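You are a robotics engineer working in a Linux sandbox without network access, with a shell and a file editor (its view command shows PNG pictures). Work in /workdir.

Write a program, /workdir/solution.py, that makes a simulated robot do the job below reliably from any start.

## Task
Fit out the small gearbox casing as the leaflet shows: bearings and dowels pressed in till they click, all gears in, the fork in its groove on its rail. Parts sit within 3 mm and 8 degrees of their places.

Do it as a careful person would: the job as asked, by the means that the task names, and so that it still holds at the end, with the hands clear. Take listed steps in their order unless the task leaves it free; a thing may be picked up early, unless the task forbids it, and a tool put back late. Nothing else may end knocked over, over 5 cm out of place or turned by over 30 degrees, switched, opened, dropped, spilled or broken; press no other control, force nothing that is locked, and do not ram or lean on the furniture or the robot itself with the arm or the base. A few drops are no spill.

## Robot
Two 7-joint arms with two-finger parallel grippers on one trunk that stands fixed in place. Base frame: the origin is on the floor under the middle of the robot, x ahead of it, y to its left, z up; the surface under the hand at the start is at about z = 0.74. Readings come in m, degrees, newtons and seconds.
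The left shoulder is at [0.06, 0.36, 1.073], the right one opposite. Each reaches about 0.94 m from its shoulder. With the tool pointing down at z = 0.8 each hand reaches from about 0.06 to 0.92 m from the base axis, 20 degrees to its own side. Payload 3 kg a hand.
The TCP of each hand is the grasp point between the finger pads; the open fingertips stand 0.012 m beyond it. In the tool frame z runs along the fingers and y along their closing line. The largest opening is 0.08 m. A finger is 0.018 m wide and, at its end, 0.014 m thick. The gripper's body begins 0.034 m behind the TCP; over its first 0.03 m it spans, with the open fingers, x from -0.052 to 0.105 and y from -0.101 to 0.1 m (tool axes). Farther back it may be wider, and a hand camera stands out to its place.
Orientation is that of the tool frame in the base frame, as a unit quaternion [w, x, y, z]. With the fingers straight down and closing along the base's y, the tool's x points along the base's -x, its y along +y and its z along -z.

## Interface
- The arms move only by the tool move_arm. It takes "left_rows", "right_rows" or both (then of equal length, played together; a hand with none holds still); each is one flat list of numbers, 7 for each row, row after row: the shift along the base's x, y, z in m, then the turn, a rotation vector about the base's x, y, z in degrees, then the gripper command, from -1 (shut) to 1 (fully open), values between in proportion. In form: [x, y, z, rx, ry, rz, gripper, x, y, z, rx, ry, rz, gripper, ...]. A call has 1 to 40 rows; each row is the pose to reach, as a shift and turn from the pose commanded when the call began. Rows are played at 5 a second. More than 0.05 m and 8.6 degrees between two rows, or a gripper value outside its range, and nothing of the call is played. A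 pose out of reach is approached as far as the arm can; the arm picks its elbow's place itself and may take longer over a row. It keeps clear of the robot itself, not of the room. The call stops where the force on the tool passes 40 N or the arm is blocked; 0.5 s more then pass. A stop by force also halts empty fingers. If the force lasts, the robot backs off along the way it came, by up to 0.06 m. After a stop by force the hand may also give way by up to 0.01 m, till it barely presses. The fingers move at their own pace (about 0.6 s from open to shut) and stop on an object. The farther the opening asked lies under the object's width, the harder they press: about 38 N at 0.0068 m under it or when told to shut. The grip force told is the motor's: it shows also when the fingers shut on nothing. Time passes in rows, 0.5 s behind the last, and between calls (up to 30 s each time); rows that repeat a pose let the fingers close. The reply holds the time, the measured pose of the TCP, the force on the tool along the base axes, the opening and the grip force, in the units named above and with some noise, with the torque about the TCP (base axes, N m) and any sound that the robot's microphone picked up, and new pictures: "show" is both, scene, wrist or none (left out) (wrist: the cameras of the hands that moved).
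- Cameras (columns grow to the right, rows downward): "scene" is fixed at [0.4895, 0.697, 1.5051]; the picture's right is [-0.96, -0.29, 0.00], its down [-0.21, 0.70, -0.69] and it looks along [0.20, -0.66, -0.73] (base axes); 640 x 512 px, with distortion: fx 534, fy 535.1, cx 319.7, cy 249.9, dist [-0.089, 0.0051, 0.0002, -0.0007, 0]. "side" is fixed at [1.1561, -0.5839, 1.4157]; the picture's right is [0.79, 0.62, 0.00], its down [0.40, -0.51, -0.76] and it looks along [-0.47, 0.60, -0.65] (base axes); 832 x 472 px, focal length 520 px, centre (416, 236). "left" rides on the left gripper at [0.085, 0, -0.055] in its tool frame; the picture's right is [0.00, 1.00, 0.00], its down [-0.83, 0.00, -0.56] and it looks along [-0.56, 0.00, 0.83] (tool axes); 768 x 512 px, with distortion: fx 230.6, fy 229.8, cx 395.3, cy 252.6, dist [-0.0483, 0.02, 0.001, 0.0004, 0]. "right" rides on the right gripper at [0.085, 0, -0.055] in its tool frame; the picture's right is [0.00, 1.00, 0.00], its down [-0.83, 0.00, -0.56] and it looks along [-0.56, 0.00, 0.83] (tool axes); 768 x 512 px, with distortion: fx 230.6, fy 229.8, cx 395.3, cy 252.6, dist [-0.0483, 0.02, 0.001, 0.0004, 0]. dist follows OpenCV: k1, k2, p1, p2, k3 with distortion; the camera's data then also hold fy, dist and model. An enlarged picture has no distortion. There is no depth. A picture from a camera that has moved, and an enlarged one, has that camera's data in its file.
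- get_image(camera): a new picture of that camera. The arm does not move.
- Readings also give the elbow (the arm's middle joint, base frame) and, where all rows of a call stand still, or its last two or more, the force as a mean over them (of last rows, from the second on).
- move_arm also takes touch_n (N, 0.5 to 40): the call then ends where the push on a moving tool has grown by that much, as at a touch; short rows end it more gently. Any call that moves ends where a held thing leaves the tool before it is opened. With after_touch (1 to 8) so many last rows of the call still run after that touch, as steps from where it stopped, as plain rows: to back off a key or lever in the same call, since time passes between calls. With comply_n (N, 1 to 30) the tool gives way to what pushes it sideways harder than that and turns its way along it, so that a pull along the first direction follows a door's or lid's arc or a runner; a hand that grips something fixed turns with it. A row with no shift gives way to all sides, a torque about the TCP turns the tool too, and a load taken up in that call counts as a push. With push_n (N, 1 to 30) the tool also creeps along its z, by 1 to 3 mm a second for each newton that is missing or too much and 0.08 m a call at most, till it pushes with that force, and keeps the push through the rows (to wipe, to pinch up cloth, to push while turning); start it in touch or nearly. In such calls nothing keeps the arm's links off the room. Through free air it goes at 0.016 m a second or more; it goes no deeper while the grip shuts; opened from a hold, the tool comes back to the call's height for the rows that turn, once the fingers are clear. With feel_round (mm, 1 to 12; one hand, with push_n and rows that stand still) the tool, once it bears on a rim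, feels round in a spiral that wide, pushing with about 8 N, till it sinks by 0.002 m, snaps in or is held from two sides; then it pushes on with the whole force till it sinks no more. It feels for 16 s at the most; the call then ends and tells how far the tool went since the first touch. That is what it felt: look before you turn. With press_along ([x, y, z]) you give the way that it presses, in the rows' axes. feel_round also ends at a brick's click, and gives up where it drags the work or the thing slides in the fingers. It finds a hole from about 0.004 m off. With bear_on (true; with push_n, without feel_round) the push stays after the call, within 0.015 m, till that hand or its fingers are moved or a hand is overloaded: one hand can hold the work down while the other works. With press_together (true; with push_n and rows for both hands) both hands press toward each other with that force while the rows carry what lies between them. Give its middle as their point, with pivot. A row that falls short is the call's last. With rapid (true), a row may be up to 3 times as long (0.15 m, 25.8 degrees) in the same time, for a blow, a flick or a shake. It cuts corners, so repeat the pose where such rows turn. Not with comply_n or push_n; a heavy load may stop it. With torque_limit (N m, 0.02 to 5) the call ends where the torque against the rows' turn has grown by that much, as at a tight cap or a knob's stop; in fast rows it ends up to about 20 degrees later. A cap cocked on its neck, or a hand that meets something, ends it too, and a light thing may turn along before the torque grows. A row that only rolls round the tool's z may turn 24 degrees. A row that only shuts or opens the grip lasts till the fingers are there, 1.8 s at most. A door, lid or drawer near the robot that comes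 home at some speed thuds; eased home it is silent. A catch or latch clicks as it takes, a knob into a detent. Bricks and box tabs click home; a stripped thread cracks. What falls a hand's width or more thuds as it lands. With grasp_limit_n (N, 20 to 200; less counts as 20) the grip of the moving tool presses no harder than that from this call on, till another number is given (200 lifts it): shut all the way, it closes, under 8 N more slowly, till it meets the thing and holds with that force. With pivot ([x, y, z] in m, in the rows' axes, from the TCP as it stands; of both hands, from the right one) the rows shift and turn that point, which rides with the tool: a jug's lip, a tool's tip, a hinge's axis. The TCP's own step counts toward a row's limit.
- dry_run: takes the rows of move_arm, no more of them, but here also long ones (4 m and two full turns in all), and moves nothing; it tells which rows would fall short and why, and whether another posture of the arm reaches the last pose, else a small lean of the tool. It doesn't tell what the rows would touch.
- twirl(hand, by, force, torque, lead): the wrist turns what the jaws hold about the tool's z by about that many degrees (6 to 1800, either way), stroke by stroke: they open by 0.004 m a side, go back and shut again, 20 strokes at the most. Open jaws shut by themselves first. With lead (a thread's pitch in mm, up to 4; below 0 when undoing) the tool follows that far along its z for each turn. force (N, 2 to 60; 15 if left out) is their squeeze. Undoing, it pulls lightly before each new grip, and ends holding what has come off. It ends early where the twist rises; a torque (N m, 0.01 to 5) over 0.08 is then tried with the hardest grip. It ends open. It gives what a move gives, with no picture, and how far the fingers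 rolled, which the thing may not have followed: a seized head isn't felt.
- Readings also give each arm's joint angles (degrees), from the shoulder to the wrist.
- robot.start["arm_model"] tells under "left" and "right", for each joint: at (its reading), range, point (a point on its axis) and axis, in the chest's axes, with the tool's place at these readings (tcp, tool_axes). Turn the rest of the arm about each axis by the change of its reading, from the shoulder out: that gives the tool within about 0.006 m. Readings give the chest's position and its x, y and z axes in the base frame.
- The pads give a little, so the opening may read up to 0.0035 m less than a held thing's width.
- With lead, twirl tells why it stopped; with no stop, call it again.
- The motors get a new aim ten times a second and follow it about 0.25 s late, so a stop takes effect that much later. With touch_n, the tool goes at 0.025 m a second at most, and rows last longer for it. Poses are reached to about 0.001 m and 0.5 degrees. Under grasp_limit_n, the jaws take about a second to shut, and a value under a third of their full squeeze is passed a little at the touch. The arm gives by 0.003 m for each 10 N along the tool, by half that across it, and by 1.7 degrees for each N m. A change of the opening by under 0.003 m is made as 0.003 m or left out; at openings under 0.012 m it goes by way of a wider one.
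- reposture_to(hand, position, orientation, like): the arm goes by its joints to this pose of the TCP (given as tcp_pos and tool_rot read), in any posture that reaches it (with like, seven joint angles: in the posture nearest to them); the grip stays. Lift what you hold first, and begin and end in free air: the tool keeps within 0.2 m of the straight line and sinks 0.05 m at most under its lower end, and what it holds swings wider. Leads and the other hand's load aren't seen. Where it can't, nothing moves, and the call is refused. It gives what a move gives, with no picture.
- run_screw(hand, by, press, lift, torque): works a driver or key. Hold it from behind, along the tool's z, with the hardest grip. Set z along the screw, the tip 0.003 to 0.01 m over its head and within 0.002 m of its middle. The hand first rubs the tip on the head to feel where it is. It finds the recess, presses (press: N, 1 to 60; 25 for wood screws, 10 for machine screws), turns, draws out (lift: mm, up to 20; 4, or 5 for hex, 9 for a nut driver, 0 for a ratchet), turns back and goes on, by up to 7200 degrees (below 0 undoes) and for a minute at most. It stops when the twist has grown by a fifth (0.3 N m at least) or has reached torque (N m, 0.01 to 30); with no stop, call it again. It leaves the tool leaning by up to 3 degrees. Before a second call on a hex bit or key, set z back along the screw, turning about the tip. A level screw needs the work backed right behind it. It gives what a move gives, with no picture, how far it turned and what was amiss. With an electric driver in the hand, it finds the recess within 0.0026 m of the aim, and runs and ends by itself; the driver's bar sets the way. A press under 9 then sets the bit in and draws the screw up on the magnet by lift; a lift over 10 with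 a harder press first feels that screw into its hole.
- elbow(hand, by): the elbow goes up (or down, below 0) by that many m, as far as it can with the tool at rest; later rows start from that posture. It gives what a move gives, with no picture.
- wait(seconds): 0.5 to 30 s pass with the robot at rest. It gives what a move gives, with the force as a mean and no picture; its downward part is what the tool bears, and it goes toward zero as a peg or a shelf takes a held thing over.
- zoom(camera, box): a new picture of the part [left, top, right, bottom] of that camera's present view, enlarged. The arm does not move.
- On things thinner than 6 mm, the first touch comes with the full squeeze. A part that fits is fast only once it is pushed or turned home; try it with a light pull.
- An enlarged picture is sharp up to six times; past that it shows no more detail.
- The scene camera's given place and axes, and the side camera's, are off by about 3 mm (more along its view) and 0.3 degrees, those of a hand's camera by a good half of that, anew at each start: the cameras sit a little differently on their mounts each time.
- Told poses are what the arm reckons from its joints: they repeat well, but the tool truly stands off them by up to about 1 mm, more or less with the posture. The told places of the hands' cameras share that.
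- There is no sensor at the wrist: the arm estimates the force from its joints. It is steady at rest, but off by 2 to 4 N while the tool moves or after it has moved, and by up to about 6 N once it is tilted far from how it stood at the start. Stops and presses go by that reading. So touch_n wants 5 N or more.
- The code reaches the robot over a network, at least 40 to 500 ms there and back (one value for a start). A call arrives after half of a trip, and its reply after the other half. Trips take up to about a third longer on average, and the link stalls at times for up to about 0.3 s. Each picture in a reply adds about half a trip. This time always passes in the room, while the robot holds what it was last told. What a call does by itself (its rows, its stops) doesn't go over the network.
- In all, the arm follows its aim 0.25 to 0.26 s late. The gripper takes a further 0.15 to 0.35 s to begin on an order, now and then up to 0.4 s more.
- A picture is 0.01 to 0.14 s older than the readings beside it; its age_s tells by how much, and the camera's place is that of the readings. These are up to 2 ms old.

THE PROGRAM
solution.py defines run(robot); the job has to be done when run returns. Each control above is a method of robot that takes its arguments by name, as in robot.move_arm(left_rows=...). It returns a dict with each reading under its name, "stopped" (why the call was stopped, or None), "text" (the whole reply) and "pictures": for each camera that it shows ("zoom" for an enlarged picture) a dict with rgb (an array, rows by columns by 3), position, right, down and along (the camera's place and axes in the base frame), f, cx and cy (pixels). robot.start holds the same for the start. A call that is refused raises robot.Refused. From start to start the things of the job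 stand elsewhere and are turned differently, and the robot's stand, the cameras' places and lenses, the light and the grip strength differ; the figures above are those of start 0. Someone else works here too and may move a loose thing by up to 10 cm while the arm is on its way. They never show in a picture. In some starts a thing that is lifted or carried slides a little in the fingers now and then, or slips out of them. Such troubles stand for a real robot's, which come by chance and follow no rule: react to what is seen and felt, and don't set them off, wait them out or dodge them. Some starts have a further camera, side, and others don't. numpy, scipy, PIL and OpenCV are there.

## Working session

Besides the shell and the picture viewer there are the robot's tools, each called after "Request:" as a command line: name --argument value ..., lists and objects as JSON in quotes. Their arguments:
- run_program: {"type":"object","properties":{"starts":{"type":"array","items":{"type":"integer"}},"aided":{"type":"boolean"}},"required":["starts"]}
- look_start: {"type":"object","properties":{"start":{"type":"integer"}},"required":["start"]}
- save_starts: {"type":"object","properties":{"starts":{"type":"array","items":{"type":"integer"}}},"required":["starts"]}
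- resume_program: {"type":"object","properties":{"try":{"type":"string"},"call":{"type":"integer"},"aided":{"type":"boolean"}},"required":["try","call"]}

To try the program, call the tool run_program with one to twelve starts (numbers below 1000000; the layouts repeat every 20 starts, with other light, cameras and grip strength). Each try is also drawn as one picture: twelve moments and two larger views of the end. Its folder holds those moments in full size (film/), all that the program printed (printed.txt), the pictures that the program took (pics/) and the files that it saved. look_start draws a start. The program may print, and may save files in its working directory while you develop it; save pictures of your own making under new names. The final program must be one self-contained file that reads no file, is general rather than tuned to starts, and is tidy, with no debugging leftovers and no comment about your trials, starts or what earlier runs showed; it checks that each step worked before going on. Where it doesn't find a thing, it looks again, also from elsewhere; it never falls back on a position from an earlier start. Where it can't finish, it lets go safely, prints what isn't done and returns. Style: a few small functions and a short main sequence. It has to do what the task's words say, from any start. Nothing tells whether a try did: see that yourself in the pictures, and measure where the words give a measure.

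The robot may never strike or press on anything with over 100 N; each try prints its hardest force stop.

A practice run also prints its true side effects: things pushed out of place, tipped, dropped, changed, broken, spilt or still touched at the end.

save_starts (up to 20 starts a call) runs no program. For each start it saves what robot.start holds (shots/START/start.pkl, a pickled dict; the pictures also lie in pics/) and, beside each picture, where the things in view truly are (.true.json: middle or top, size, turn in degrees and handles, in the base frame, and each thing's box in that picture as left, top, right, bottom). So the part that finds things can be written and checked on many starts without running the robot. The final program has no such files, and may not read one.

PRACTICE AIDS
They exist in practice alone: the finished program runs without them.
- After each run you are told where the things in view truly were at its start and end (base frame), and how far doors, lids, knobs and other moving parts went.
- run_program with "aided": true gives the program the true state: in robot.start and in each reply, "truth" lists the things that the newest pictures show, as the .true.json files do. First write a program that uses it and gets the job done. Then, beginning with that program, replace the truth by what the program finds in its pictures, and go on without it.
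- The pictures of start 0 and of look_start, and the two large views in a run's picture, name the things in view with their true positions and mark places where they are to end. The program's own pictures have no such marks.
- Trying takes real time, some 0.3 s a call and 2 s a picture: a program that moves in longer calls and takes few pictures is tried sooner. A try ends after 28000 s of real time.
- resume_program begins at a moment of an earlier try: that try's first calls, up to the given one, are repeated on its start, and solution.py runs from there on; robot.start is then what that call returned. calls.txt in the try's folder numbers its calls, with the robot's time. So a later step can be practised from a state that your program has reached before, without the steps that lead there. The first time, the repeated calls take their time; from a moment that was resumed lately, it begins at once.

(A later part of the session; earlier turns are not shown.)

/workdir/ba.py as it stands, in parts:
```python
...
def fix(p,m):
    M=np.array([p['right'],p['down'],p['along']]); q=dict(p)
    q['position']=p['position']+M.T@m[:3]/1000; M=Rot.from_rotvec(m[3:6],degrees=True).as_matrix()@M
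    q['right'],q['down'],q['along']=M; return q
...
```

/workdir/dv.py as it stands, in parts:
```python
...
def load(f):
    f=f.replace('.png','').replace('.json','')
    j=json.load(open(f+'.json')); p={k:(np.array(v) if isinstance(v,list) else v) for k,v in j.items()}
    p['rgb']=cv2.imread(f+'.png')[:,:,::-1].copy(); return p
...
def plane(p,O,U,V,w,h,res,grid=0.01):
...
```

View /workdir/m1.png

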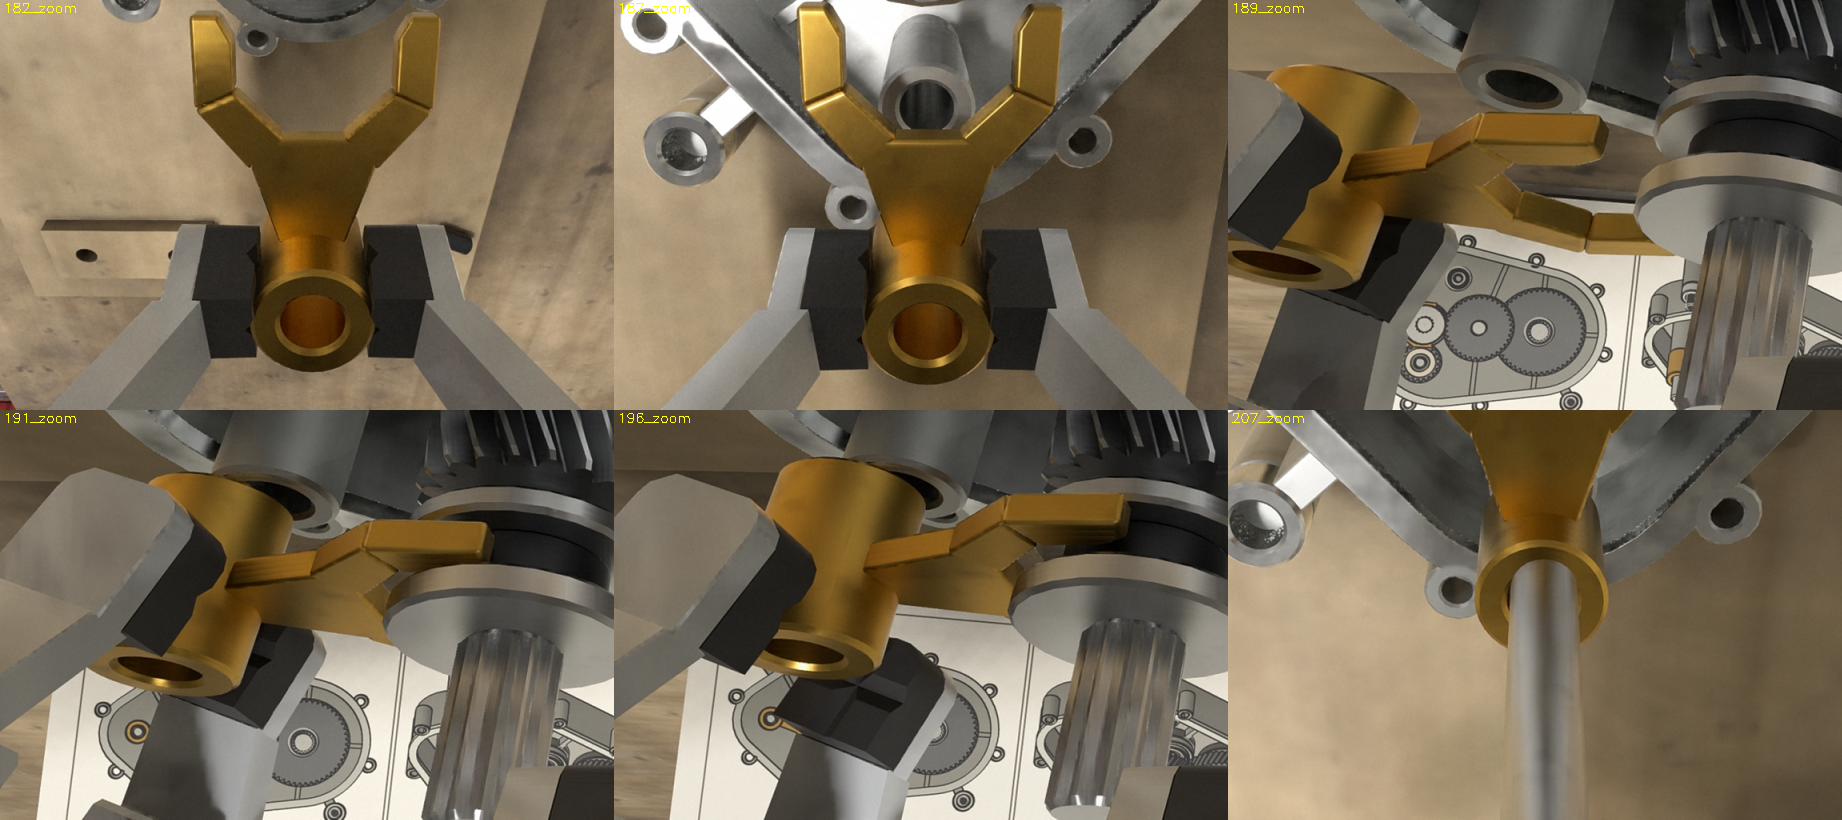

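```bash
cd /workdir
python3 - <<'E'
import pickle,numpy as np,cv2
from scipy.spatial.transform import Rotation as Rot
ims=[]
for i in range(20):
    s=pickle.load(open(f'shots/{i}/start.pkl','rb'))
    for h in ('left','right'):
        p=s['pictures'][h]; w,x,y,z=s[h+'_tool_rot']; R=Rot.from_quat([x,y,z,w]).as_matrix()
        if i<6 or i>17: print(i,h,np.round(R.T@(p['position']-s[h+'_tcp_pos'])*1000,1),np.round(R.T@p['along'],3),p['f'],p['cx'],p['cy'],p.get('dist'),p['rgb'].shape,s[h+'_tool_rot'])
E
python3 - <<'E'
from ba import *
import cv2
m=np.load('mount19b.npy'); p=fix(load('runs/004_start19/pics/006_zoom.png'),m); p0=load('runs/004_start19/pics/006_zoom.png')
M=np.array([p0['right'],p0['down'],p0['along']]); C=np.array([[0,1,0],[-.8268,0,-.5625],[-.5625,0,.8268]]); R=M.T@C; tcp=p0['position']-R@[.085,0,-.055]
ims=[plane(p,tcp+R@[0.0088,y,0],R[:,1],-R[:,2],0.04,0.04,0.00006,0.005) for y in (-0.045,0.045)]
cv2.imwrite('m1.png',(np.clip((np.hstack(ims)/255.)**0.7,0,1)*255).astype(np.uint8))
E
```

```text
0 left [ 84.6   0.4 -55.2] [-0.563  0.     0.826] 230.6 395.3 252.6 [-0.0483  0.02    0.001   0.0004  0.    ] (512, 768, 3) [0.0, 0.0, 1.0, 0.0]
0 right [ 85.6   0.2 -55.1] [-0.562  0.     0.827] 230.6 395.3 252.6 [-0.0483  0.02    0.001   0.0004  0.    ] (512, 768, 3) [0.0, 0.0, 1.0, 0.0]
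1 left [ 85.3  -0.9 -55.5] [-0.561  0.     0.828] 230.6 395.3 252.6 [-0.0483  0.02    0.001   0.0004  0.    ] (512, 768, 3) [0.001, -0.001, 1.0, -0.001]
1 right [ 84.8   0.6 -54.8] [-0.562 -0.     0.827] 230.6 395.3 252.6 [-0.0483  0.02    0.001   0.0004  0.    ] (512, 768, 3) [0.0, 0.0, 1.0, 0.0]
2 left [ 84.6   0.3 -55.4] [-0.562  0.     0.827] 230.6 395.3 252.6 [-0.0483  0.02    0.001   0.0004  0.    ] (512, 768, 3) [0.0, -0.003, 1.0, -0.001]
2 right [ 85.4  -0.3 -54.7] [-0.563  0.001  0.826] 230.6 395.3 252.6 [-0.0483  0.02    0.001   0.0004  0.    ] (512, 768, 3) [0.0, 0.001, 1.0, 0.0]
3 left [ 84.9   0.5 -55.1] [-0.562 -0.001  0.827] 230.6 395.3 252.6 [-0.0483  0.02    0.001   0.0004  0.    ] (512, 768, 3) [0.0, 0.0, 1.0, 0.0]
3 right [ 85.1  -0.7 -54.6] [-0.563 -0.     0.827] 230.6 395.3 252.6 [-0.0483  0.02    0.001   0.0004  0.    ] (512, 768, 3) [-0.001, 0.001, 1.0, 0.0]
4 left [ 84.8  -0.1 -55.3] [-0.562 -0.     0.827] 230.6 395.3 252.6 [-0.0483  0.02    0.001   0.0004  0.    ] (512, 768, 3) [0.0, -0.001, 1.0, 0.0]
4 right [ 85.5   0.3 -54.6] [-0.561  0.001  0.828] 230.6 395.3 252.6 [-0.0483  0.02    0.001   0.0004  0.    ] (512, 768, 3) [0.0, 0.0, 1.0, 0.0]
5 left [ 86.   -0.  -55.4] [-0.562  0.     0.827] 230.6 395.3 252.6 [-0.0483  0.02    0.001   0.0004  0.    ] (512, 768, 3) [0.0, -0.001, 1.0, 0.0]
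5 right [ 84.3  -0.  -54.8] [-0.563 -0.     0.827] 230.6 395.3 252.6 [-0.0483  0.02    0.001   0.0004  0.    ] (512, 768, 3) [0.0, -0.001, 1.0, 0.0]
18 left [ 85.5  -0.5 -55.3] [-0.562 -0.001  0.827] 230.6 395.3 252.6 [-0.0483  0.02    0.001   0.0004  0.    ] (512, 768, 3) [0.0, -0.001, 1.0, 0.0]
18 right [ 84.4   0.2 -54.7] [-0.562 -0.001  0.827] 230.6 395.3 252.6 [-0.0483  0.02    0.001   0.0004  0.    ] (512, 768, 3) [0.0, 0.0, 1.0, 0.0]
19 left [ 85.7   0.5 -55.5] [-0.561  0.001  0.828] 230.6 395.3 252.6 [-0.0483  0.02    0.001   0.0004  0.    ] (512, 768, 3) [0.0, 0.0, 1.0, 0.0]
19 right [ 84.7  -0.6 -54.9] [-0.56   0.     0.828] 230.6 395.3 252.6 [-0.0483  0.02    0.001   0.0004  0.    ] (512, 768, 3) [0.001, 0.002, 1.0, 0.001]
```

View /workdir/m1.png

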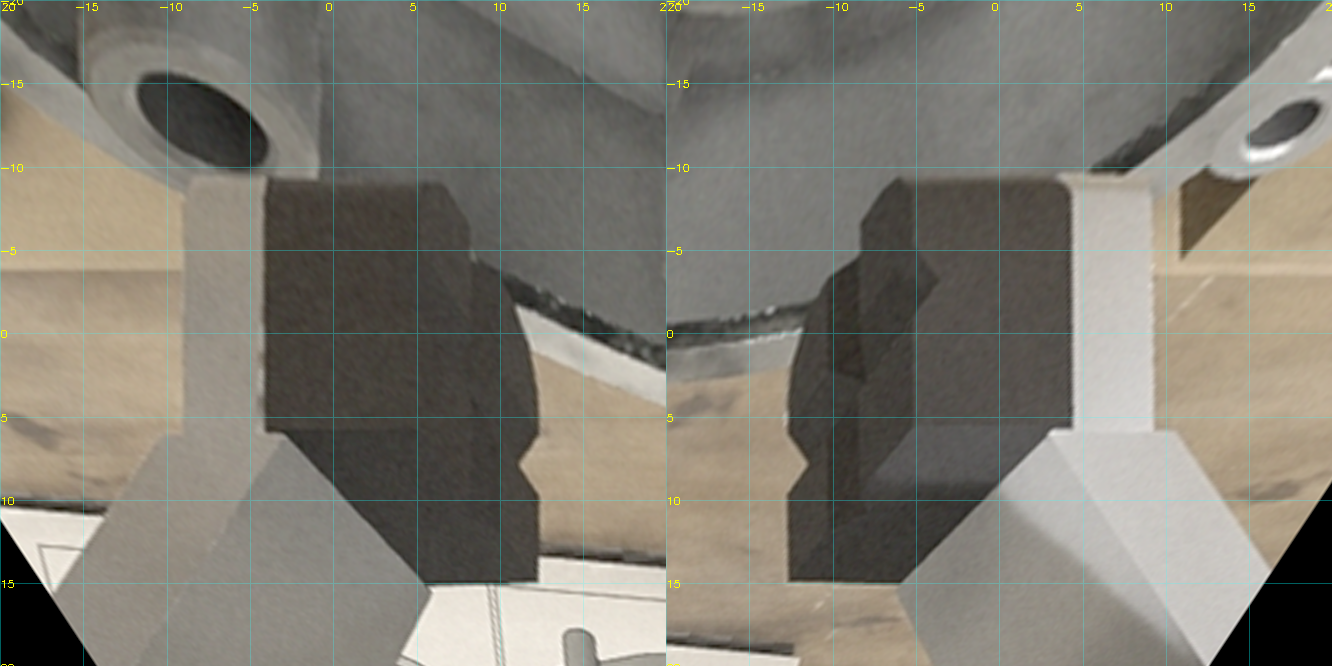

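```bash
cd /workdir; ls; cat lib0.py; cat dv.py
```

```text
__pycache__
ba.py
ba2.py
dv.py
lib0.py
m1.png
m2.png
mont.py
mount19.npy
mount19b.npy
pics
runs
shots
solution.py
start0
tab.py
import numpy as np, cv2
from scipy.spatial.transform import Rotation as Rot
DOWN=np.diag([-1.,1,-1])
def rv(v): return Rot.from_rotvec(v,degrees=True).as_matrix()
def rz(d): return rv([0,0,d])
def ori(yaw,tilt=(0,0)): return rv([*tilt,0])@rz(yaw)@DOWN
def split(R,near):
    z=R[:,2]; ax=np.cross([0,0,-1.],z); s=np.linalg.norm(ax); t=ax/max(s,1e-9)*np.degrees(np.arctan2(s,-z[2]))
    Q=rv(-t)@R@DOWN; yaw=np.degrees(np.arctan2(Q[1,0],Q[0,0])); return near+(yaw-near+180)%360-180,t[:2]
def pitch(yaw,a):
    "tilt about the closing axis; a>0 lifts the camera side"
    return (rz(yaw)@[0,a,0])[:2]
class Arm:
    def __init__(s,robot,side):
        s.robot,s.side=robot,side; s.g=1; s.yaw=0; s.read(robot.start); s.g=s.w/0.04-1
        s.P=robot.start['pictures'].get(side) or robot.get_image(camera=side)['pictures'][side]
    def read(s,r):
        s.r=r; s.p=np.array(r[s.side+'_tcp_pos']); w,x,y,z=r[s.side+'_tool_rot']; s.R=Rot.from_quat([x,y,z,w]).as_matrix()
        s.yaw,s.tilt=split(s.R,s.yaw)
        s.F=np.array(r[s.side+'_ft_force']); s.w=r[s.side+'_grip_width']; s.q=r[s.side+'_joint angles']; return r
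    def go(s,p=None,yaw=None,tilt=None,w=None,step=0.04,hold=0,**k):
        p=s.p if p is None else np.array(p,float); yaw=s.yaw if yaw is None else yaw; tilt=s.tilt if tilt is None else np.array(tilt,float)
        if w is not None: s.g=float(np.clip(w/0.04-1,-1,1))
        if abs(yaw-s.yaw)>150: s.go((p+s.p)/2,(yaw+s.yaw)/2,(tilt+s.tilt)/2)
        d=p-s.p; n=int(max(1,np.ceil(np.linalg.norm(d)/step),np.ceil(np.hypot(yaw-s.yaw,np.linalg.norm(tilt-s.tilt))/7.5)))
        rows=[[*(d*t),*Rot.from_matrix(ori(s.yaw+(yaw-s.yaw)*t,s.tilt+(tilt-s.tilt)*t)@s.R.T).as_rotvec(degrees=True),s.g] for t in np.arange(1,n+1)/n]; rows+=[rows[-1]]*hold
        r=s.read(s.robot.move_arm(**{s.side+'_rows':[float(x) for r in rows for x in r]},**k))
        pass
        return r
    def grip(s,w,n=1,**k):
        s.g=float(np.clip(w/0.04-1,-1,1)); return s.read(s.robot.move_arm(**{s.side+'_rows':[0,0,0,0,0,0,s.g]*n},**k))
    def cam(s):
        c=s.p+s.R@[0.085,0,-0.055]; M=np.array([[0,1,0],[-.8268,0,-.5625],[-.5625,0,.8268]])@s.R.T
        return c,M
    def camto(s,c,yaw,tilt=(0,0),**k): return s.go(np.array(c)-ori(yaw,tilt)@[0.085,0,-0.055],yaw,tilt,hold=1,**k)
    def zoom(s,pt,size):
        P=s.P; c,M=s.cam(); q=M@(np.array(pt)-c)
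        u,v=P['cx']+P['f']*q[0]/q[2],P['cy']+P['f']*q[1]/q[2]; h=max(size/2*P['f']/q[2],42.7)
        return s.robot.zoom(camera=s.side,box=[float(x) for x in(max(0,u-1.5*h),max(0,v-h),min(768,u+1.5*h),min(512,v+h))])['pictures']['zoom']
    def say(s,t=''):
        print(t,'t',s.r['clock'],'p',np.round(s.p*1000,1),'yaw %.1f'%s.yaw,'tilt',np.round(s.tilt,1),'F',s.F,'w',s.w,'gf',s.r[s.side+'_grasp_force'],'q',s.q, extra(s.r))
def extra(r):
    return [l for l in r['text'].split('\n') if not l.startswith(('clock','left_','right_','chest','right joints','left joints'))]

def tr(r,name,near=(0,0)):
    t=min((t for t in r['truth'] if t['name'].startswith(name)),key=lambda t:np.linalg.norm(np.array(t['centre'][:2])-near[:2])); return t['centre'],t['tilt'],t['yaw']
def s(A,t): print(t,np.round(A.p*1000,1),A.F,A.w,[e[:50].replace('stopped in row','row').replace(' hand): the force on the tool','') for e in extra(A.r) if not e.startswith('stops so')])
# offline helpers
import json,cv2,numpy as np
def load(f):
    f=f.replace('.png','').replace('.json','')
    j=json.load(open(f+'.json')); p={k:(np.array(v) if isinstance(v,list) else v) for k,v in j.items()}
    p['rgb']=cv2.imread(f+'.png')[:,:,::-1].copy(); return p
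def proj(p,X):
    M=np.array([p['right'],p['down'],p['along']]); q=(np.asarray(X,float)-p['position'])@M.T
    x,y=q[...,0]/q[...,2],q[...,1]/q[...,2]
    if 'dist' in p:
        k1,k2,p1,p2,k3=p['dist']; r=x*x+y*y; s=1+r*(k1+r*(k2+r*k3))
        x,y=x*s+2*p1*x*y+p2*(r+2*x*x),y*s+p1*(r+2*y*y)+2*p2*x*y
    return np.stack([p['cx']+p['f']*x,p['cy']+p.get('fy',p['f'])*y],-1)
def ray(p,uv):
    K=np.array([[p['f'],0,p['cx']],[0,p.get('fy',p['f']),p['cy']],[0,0,1]])
    xy=cv2.undistortPoints(np.array(uv,float).reshape(-1,1,2),K,p.get('dist',np.zeros(5))).reshape(-1,2)
    d=np.c_[xy,np.ones(len(xy))]@np.array([p['right'],p['down'],p['along']]); return d/np.linalg.norm(d,axis=1)[:,None]
def tri(obs):
    A=np.zeros((3,3));b=np.zeros(3)
    for p,uv in obs:
        d=ray(p,uv)[0]; P=np.eye(3)-np.outer(d,d); A+=P; b+=P@p['position']
    return np.linalg.solve(A,b)
def plane(p,O,U,V,w,h,res,grid=0.01):
    u=(np.arange(int(w/res))*res-w/2); v=(np.arange(int(h/res))*res-h/2)
    X=np.array(O)+u[None,:,None]*np.array(U,float)+v[:,None,None]*np.array(V,float)
    uv=proj(p,X).astype(np.float32); im=cv2.remap(p['rgb'],uv[...,0],uv[...,1],cv2.INTER_CUBIC)[:,:,::-1].copy()
    if grid:
        o=im.copy()
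        for k in range(-40,41):
            x=int(round((k*grid+w/2)/res)); y=int(round((k*grid+h/2)/res))
            cv2.line(o,(x,0),(x,9999),(255,255,0),1); cv2.line(o,(0,y),(9999,y),(255,255,0),1)
        im=cv2.addWeighted(im,.75,o,.25,0)
        for k in range(-40,41):
            x=int(round((k*grid+w/2)/res)); y=int(round((k*grid+h/2)/res))
            cv2.putText(im,'%d'%round(k*grid*1000),(x-8,10),0,.35,(0,255,255),1); cv2.putText(im,'%d'%round(k*grid*1000),(0,y+4),0,.35,(0,255,255),1)
    return im
```

```bash
cd /workdir; cat ba2.py; cat tab.py; python3 tab.py; ls runs runs/*|head -80
```

```text
from ba import *
P=[load(f) for f in sorted(glob.glob('runs/004_start19/pics/*zoom.png'))[:8]]+[load('runs/003_start19/pics/%03d_zoom'%k) for k in (4,5,6,9,10,11)]
for p in P: prep(p)
O=np.array([490,-50,740.])
C={'big':[35.8,57,33,20.8,24.3],'mid':[35.8,5,33,16.8,20.3],'third':[35.8,-41,33,16.8,20.3],'rail':[36,-85.5,72,5.5,9.5],'post':[69.9,-41.3,78,4.2],'postsh':[69.9,-41.3,62,7.5],'pin':[-7.1,-17.2,40,2.6],'ped':[-7.1,-17.2,29,7.5],
   'dowA':[-20,-97.3,55.3,5.8,9.5],'dowB':[98,90.6,55.3,5.8,9.5],'f1':[35.8,57,22,8],'f2':[35.8,5,24,6.3],'f3':[35.8,-41,24,6.3]}
for i,(u,v) in enumerate([(-40,-12.9),(-28.2,47.2),(-4.5,102.4),(53,115.3),(105.4,13.1),(107.2,-47.5),(71.8,-97.2),(18.3,-114.2),(-23.6,-69.8)]): C['lug%d'%i]=[u,v,55.6,3.1,6.4]
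names=list(C); m=np.load('mount19.npy'); m[1:3]-=7*np.array([.5625,-.8268])
nv=len(P); x0=np.r_[m,np.concatenate([C[k] for k in names]),np.zeros(3*nv)].astype(float); wp=np.full(len(x0),0.05); wp[1:3]=20; wp[-3*nv:]=1.5
th=np.linspace(0,2*np.pi,40,endpoint=False); cs=np.c_[np.cos(th),np.sin(th),0*th]
def pts(x):
    X=[];i=6
    for k in names:
        v=x[i:i+len(C[k])]; i+=len(v)
        for r in v[3:]: X.append((O+v[:3]+r*cs)/1000)
    return np.array(X)
x=x0.copy(); vo=lambda x:x[-3*nv:].reshape(-1,3)/1000
for rng in (7,6,5,4,3,2.5,2,2):
    T=[]
    for p,o in zip(P,vo(x)):
        uv=proj(fix(p,x),pts(x)+o); t=np.roll(uv,-1,1)-np.roll(uv,1,1); n=np.stack([t[...,1],-t[...,0]],-1); n/=np.linalg.norm(n,axis=-1)[...,None]
        uv=uv.reshape(-1,2); n=n.reshape(-1,2); off,w=search(p,uv,n,rng); T.append((uv+off[:,None]*n,n,w))
    def res(y):
        X=pts(y).reshape(-1,3)
        return np.r_[np.concatenate([((proj(fix(p,y),X+o)-t)*n).sum(1)*w for p,(t,n,w),o in zip(P,T,vo(y))]),wp*(y-x0)]
    x=least_squares(res,x,loss='cauchy',f_scale=rng/3,max_nfev=4).x
print('mount',x[:6].round(2), 'med res',np.median(np.abs(res(x))[np.abs(res(x))>0])); i=6
for k in names: print(k,x[i:i+len(C[k])].round(2)); i+=len(C[k])
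print((vo(x)*1000).round(2).tolist())
ims=[]
for p,o in list(zip(P,vo(x)))[1:7]:
    im=p['rgb'][:,:,::-1].copy()
    for u in proj(fix(p,x),pts(x)+o).reshape(-1,2)[::2]: cv2.circle(im,tuple((u*16).astype(int)),12,(0,0,255),-1,cv2.LINE_AA,4)
    ims.append(im[:440])
cv2.imwrite('m1.png',np.vstack([np.hstack(ims[k:k+2]) for k in (0,2,4)])); np.save('mount19b.npy',x[:6])
import json,pickle,glob,collections
import numpy as np
by=collections.defaultdict(list)
for i in range(20):
    th={}
    for c in ['scene','left','right','side']:
        try: j=json.load(open(f'shots/{i}/pics/000_{c}.true.json'))
        except: continue
        for t in j['things']:
            th[(t['name'],tuple(t['centre']))]=t
    b=[t for t in th.values() if t['name']=='casing parts board'][0]
    for t in th.values():
        rel=np.round((np.array(t['centre'])-[b['centre'][0],b['centre'][1],0.74])*1000).astype(int)
        if t is b: rel=np.round(np.array(b['centre'])*1000).astype(int)
        by[t['name']].append('%d:(%d,%d,%d) y%d t%d'%(i,*rel,t['yaw'],t['tilt']))
for k,v in by.items(): print(k,len(v),' | '.join(v),'\n')
ring magnet 20 0:(-77,-2,17) y-132 t0 | 1:(-98,-157,17) y155 t0 | 2:(10,-182,17) y139 t0 | 3:(-74,74,17) y-66 t0 | 4:(-80,53,17) y-150 t0 | 5:(-75,-86,17) y-73 t0 | 6:(-95,-121,17) y-115 t0 | 7:(-80,-98,17) y141 t0 | 8:(-102,-177,17) y125 t0 | 9:(-75,-94,17) y88 t0 | 10:(-94,-34,17) y95 t0 | 11:(-98,-43,17) y115 t0 | 12:(-79,48,17) y43 t0 | 13:(-88,-54,17) y-93 t0 | 14:(-88,39,17) y127 t0 | 15:(-109,-37,17) y-136 t0 | 16:(-83,89,17) y-138 t0 | 17:(-90,-75,17) y-90 t0 | 18:(-100,-123,17) y84 t0 | 19:(-78,-47,17) y46 t0 

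final drive wheel 20 0:(-5,373,32) y78 t38 | 1:(-22,375,32) y104 t38 | 2:(-25,353,35) y-90 t0 | 3:(-55,255,49) y-90 t0 | 4:(-54,319,49) y-133 t1 | 5:(-55,255,49) y-90 t0 | 6:(-89,364,32) y34 t38 | 7:(-55,255,49) y-90 t0 | 8:(-114,266,47) y-91 t0 | 9:(-113,305,48) y-30 t7 | 10:(-38,349,32) y-45 t38 | 11:(-121,350,33) y-151 t37 | 12:(-25,320,49) y93 t4 | 13:(-55,255,49) y-90 t0 | 14:(-32,356,35) y27 t0 | 15:(-111,361,32) y-16 t38 | 16:(-55,255,49) y-90 t0 | 17:(16,361,35) y121 t0 | 18:(67,356,32) y-9 t38 | 19:(-111,313,47) y59 t0 

two-gear layshaft 20 0:(50,175,51) y-90 t0 | 1:(-107,93,49) y-58 t0 | 2:(109,181,49) y120 t0 | 3:(50,175,51) y-90 t0 | 4:(50,175,51) y-90 t0 | 5:(110,176,50) y28 t8 | 6:(-109,-8,49) y-170 t0 | 7:(50,175,51) y-90 t0 | 8:(108,179,51) y179 t3 | 9:(-105,45,49) y103 t0 | 10:(50,175,51) y-90 t0 | 11:(50,175,51) y-90 t0 | 12:(50,175,51) y-90 t0 | 13:(-101,61,49) y59 t0 | 14:(50,175,51) y-90 t0 | 15:(50,175,51) y-90 t0 | 16:(107,183,51) y45 t3 | 17:(50,175,51) y-90 t0 | 18:(50,175,51) y-90 t0 | 19:(50,175,51) y-90 t0 

reverse gear 20 0:(85,-170,18) y-90 t0 | 1:(105,-179,18) y72 t0 | 2:(61,-178,18) y-153 t0 | 3:(82,-188,18) y2 t0 | 4:(85,-170,18) y-90 t0 | 5:(-85,-18,18) y-23 t0 | 6:(78,-157,18) y-147 t0 | 7:(93,-187,18) y78 t0 | 8:(85,-170,18) y-90 t0 | 9:(103,-208,18) y-96 t0 | 10:(-89,-102,18) y-36 t0 | 11:(-110,72,18) y-26 t0 | 12:(104,-179,18) y-157 t0 | 13:(-92,-122,18) y143 t0 | 14:(106,-160,18) y115 t0 | 15:(85,-170,18) y-90 t0 | 16:(85,-170,18) y-90 t0 | 17:(89,-191,18) y-54 t0 | 18:(-105,35,18) y-155 t0 | 19:(85,-170,18) y-90 t0 

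grooved drive shaft 20 0:(60,265,64) y-90 t0 | 1:(73,339,50) y-135 t0 | 2:(73,334,50) y118 t0 | 3:(5,354,50) y117 t0 | 4:(45,517,17) y5 t86 | 5:(-38,349,50) y93 t0 | 6:(38,354,50) y91 t0 | 7:(0,333,50) y141 t0 | 8:(60,265,64) y-90 t0 | 9:(29,348,50) y-155 t0 | 10:(60,265,64) y-90 t0 | 11:(32,346,50) y-12 t0 | 12:(-119,250,62) y81 t0 | 13:(-50,344,50) y136 t0 | 14:(131,512,17) y120 t86 | 15:(92,541,17) y-34 t86 | 16:(12,360,50) y-72 t0 | 17:(60,265,64) y-90 t0 | 18:(60,265,64) y-90 t0 | 19:(6,335,50) y-58 t0 

bronze selector fork 20 0:(27,-356,11) y147 t18 | 1:(36,-243,23) y-115 t18 | 2:(36,-337,14) y-92 t1 | 3:(101,-293,22) y170 t18 | 4:(20,-373,11) y16 t18 | 5:(15,-336,14) y-146 t1 | 6:(-8,-337,11) y11 t18 | 7:(42,-279,23) y35 t18 | 8:(63,-347,11) y-3 t18 | 9:(58,-336,14) y-103 t1 | 10:(61,-359,11) y78 t18 | 11:(40,-298,23) y-2 t18 | 12:(90,-255,25) y-90 t5 | 13:(80,-337,14) y-14 t1 | 14:(-42,-357,11) y50 t18 | 15:(71,-330,18) y144 t34 | 16:(-18,-339,14) y-140 t1 | 17:(37,-335,14) y176 t1 | 18:(-5,-369,11) y4 t18 | 19:(-34,-353,11) y35 t18 

selector rail 20 0:(-60,165,57) y-90 t0 | 1:(-60,165,57) y-90 t0 | 2:(-60,165,57) y-90 t0 | 3:(-60,165,57) y-90 t0 | 4:(-60,165,57) y-90 t0 | 5:(-60,165,57) y-90 t0 | 6:(-60,165,57) y-90 t0 | 7:(-60,165,57) y-90 t0 | 8:(-60,165,57) y-90 t0 | 9:(-60,165,57) y-90 t0 | 10:(-60,165,57) y-90 t0 | 11:(-60,165,57) y-90 t0 | 12:(-60,165,57) y-90 t0 | 13:(-60,165,57) y-90 t0 | 14:(-60,165,57) y-90 t0 | 15:(-60,165,57) y-90 t0 | 16:(-60,165,57) y-90 t0 | 17:(-60,165,57) y-90 t0 | 18:(-60,165,57) y-90 t0 | 19:(-60,165,57) y-90 t0 

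red-sealed bearing 20 0:(-91,-138,18) y-170 t0 | 1:(20,-170,18) y-90 t0 | 2:(-89,0,18) y-1 t0 | 3:(-88,-27,18) y176 t0 | 4:(-95,-25,18) y-101 t0 | 5:(-97,70,18) y55 t0 | 6:(20,-170,18) y-90 t0 | 7:(-91,1,18) y76 t0 | 8:(20,-170,18) y-90 t0 | 9:(20,-170,18) y-90 t0 | 10:(33,-191,18) y-163 t0 | 11:(25,-208,18) y47 t0 | 12:(38,-180,18) y15 t0 | 13:(94,-191,18) y-12 t0 | 14:(20,-170,18) y-90 t0 | 15:(20,-170,18) y-90 t0 | 16:(-98,-34,18) y-81 t0 | 17:(20,-170,18) y-90 t0 | 18:(66,-178,18) y-146 t0 | 19:(17,-185,18) y-19 t0 

small sealed bearing 40 0:(-93,-81,17) y162 t0 | 0:(-35,-190,17) y-90 t0 | 1:(-83,3,17) y140 t0 | 1:(-85,-206,17) y75 t0 | 2:(-101,-210,17) y-176 t0 | 2:(-109,113,17) y-51 t0 | 3:(-91,-130,17) y-138 t0 | 3:(17,-169,17) y-52 t0 | 4:(-99,-137,17) y107 t0 | 4:(-44,-154,17) y14 t0 | 5:(-102,-191,17) y-113 t0 | 5:(-2,-200,17) y-13 t0 | 6:(-90,-190,17) y-90 t0 | 6:(-35,-190,17) y-90 t0 | 7:(-90,-190,17) y-90 t0 | 7:(21,-177,17) y-35 t0 | 8:(-95,60,17) y-65 t0 | 8:(-35,-190,17) y-90 t0 | 9:(-82,-198,17) y77 t0 | 9:(-35,-190,17) y-90 t0 | 10:(-90,-190,17) y-90 t0 | 10:(-39,-164,17) y101 t0 | 11:(-93,-171,17) y-150 t0 | 11:(94,-169,17) y139 t0 | 12:(-90,-190,17) y-90 t0 | 12:(-35,-190,17) y-90 t0 | 13:(-90,-190,17) y-90 t0 | 13:(-35,-190,17) y-90 t0 | 14:(-90,-190,17) y-90 t0 | 14:(-36,-165,17) y105 t0 | 15:(-104,-122,17) y-54 t0 | 15:(-107,57,17) y67 t0 | 16:(-90,-190,17) y-90 t0 | 16:(-7,-208,17) y-146 t0 | 17:(-88,-155,17) y124 t0 | 17:(-102,-4,17) y105 t0 | 18:(-90,-190,17) y-90 t0 | 18:(-35,-190,17) y-90 t0 | 19:(-97,-142,17) y-17 t0 | 19:(-47,-198,17) y52 t0 

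locating dowel 40 0:(87,-377,5) y-57 t90 | 0:(-60,-348,5) y-17 t90 | 1:(-16,-238,17) y60 t90 | 1:(61,-340,5) y61 t90 | 2:(-53,-370,5) y-107 t90 | 2:(83,-287,17) y20 t90 | 3:(-13,-404,5) y128 t90 | 3:(-72,-348,5) y-69 t90 | 4:(-42,-422,5) y-72 t90 | 4:(42,-291,17) y12 t90 | 5:(-43,-237,17) y90 t90 | 5:(19,-277,17) y-14 t90 | 6:(107,-387,5) y-13 t90 | 6:(59,-269,17) y-68 t90 | 7:(-10,-246,17) y-177 t90 | 7:(-2,-347,5) y-118 t90 | 8:(-32,-229,17) y-36 t90 | 8:(6,-285,17) y151 t90 | 9:(109,-270,17) y162 t90 | 9:(-34,-299,17) y73 t90 | 10:(-85,-363,5) y-177 t90 | 10:(4,-296,17) y-10 t90 | 11:(-63,-233,17) y37 t90 | 11:(83,-348,5) y-5 t90 | 12:(72,-384,5) y177 t90 | 12:(42,-284,17) y-44 t90 | 13:(-91,-316,17) y-8 t90 | 13:(-47,-348,5) y-27 t90 | 14:(112,-381,5) y-74 t90 | 14:(35,-291,17) y145 t90 | 15:(-82,-231,17) y-130 t90 | 15:(-49,-319,17) y50 t90 | 16:(-81,-225,17) y167 t90 | 16:(0,-258,17) y-94 t90 | 17:(110,-236,17) y-80 t90 | 17:(-35,-270,23) y-90 t0 | 18:(48,-231,17) y128 t90 | 18:(98,-348,5) y95 t90 | 19:(112,-259,17) y63 t90 | 19:(20,-280,17) y-111 t90 

casing parts board 20 0:(690,0,756) y-90 t0 | 1:(540,50,756) y-90 t0 | 2:(590,-50,756) y-90 t0 | 3:(640,50,756) y-90 t0 | 4:(540,20,756) y-90 t0 | 5:(590,50,756) y-90 t0 | 6:(590,50,756) y-90 t0 | 7:(640,-100,756) y-90 t0 | 8:(590,0,756) y-90 t0 | 9:(490,100,756) y-90 t0 | 10:(540,-100,756) y-90 t0 | 11:(640,100,756) y-90 t0 | 12:(590,100,756) y-90 t0 | 13:(640,0,756) y-90 t0 | 14:(590,-50,756) y-90 t0 | 15:(640,-50,756) y-90 t0 | 16:(590,-50,756) y-90 t0 | 17:(690,0,756) y-90 t0 | 18:(640,70,756) y-90 t0 | 19:(490,-50,756) y-90 t0 

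small gearbox casing 20 0:(33,1,45) y-90 t0 | 1:(33,1,45) y-90 t0 | 2:(33,1,45) y-90 t0 | 3:(33,1,45) y-90 t0 | 4:(33,1,45) y-90 t0 | 5:(33,1,45) y-90 t0 | 6:(33,1,45) y-90 t0 | 7:(33,1,45) y-90 t0 | 8:(33,1,45) y-90 t0 | 9:(33,1,45) y-90 t0 | 10:(33,1,45) y-90 t0 | 11:(33,1,45) y-90 t0 | 12:(33,1,45) y-90 t0 | 13:(33,1,45) y-90 t0 | 14:(33,1,45) y-90 t0 | 15:(33,1,45) y-90 t0 | 16:(33,1,45) y-90 t0 | 17:(33,1,45) y-90 t0 | 18:(33,1,45) y-90 t0 | 19:(33,1,45) y-90 t0 

gearbox leaflet 8 1:(337,-65,133) y-84 t0 | 4:(292,-114,133) y-96 t0 | 9:(314,-70,133) y-89 t0 | 11:(322,-40,133) y-101 t0 | 14:(343,-13,133) y-90 t0 | 16:(338,2,133) y-94 t0 | 18:(289,-92,133) y-97 t0 | 19:(338,-58,133) y-100 t0 

runs:
002_start14
003_start19
004_start19
005_start19
006_start19
007_start19
008_start19

runs/002_start14:
calls.txt
film
film.png
pics
printed.txt
solution.py

runs/003_start19:
calls.txt
film
film.png
pics
printed.txt
solution.py

runs/004_start19:
calls.txt
film
film.png
pics
printed.txt
solution.py

runs/005_start19:
calls.txt
film
film.png
pics
printed.txt
solution.py

runs/006_start19:
calls.txt
film
film.png
pics
printed.txt
solution.py

runs/007_start19:
calls.txt
film
film.png
pics
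printed.txt
solution.py

runs/008_start19:
calls.txt
film
film.png
pics
printed.txt
solution.py
```

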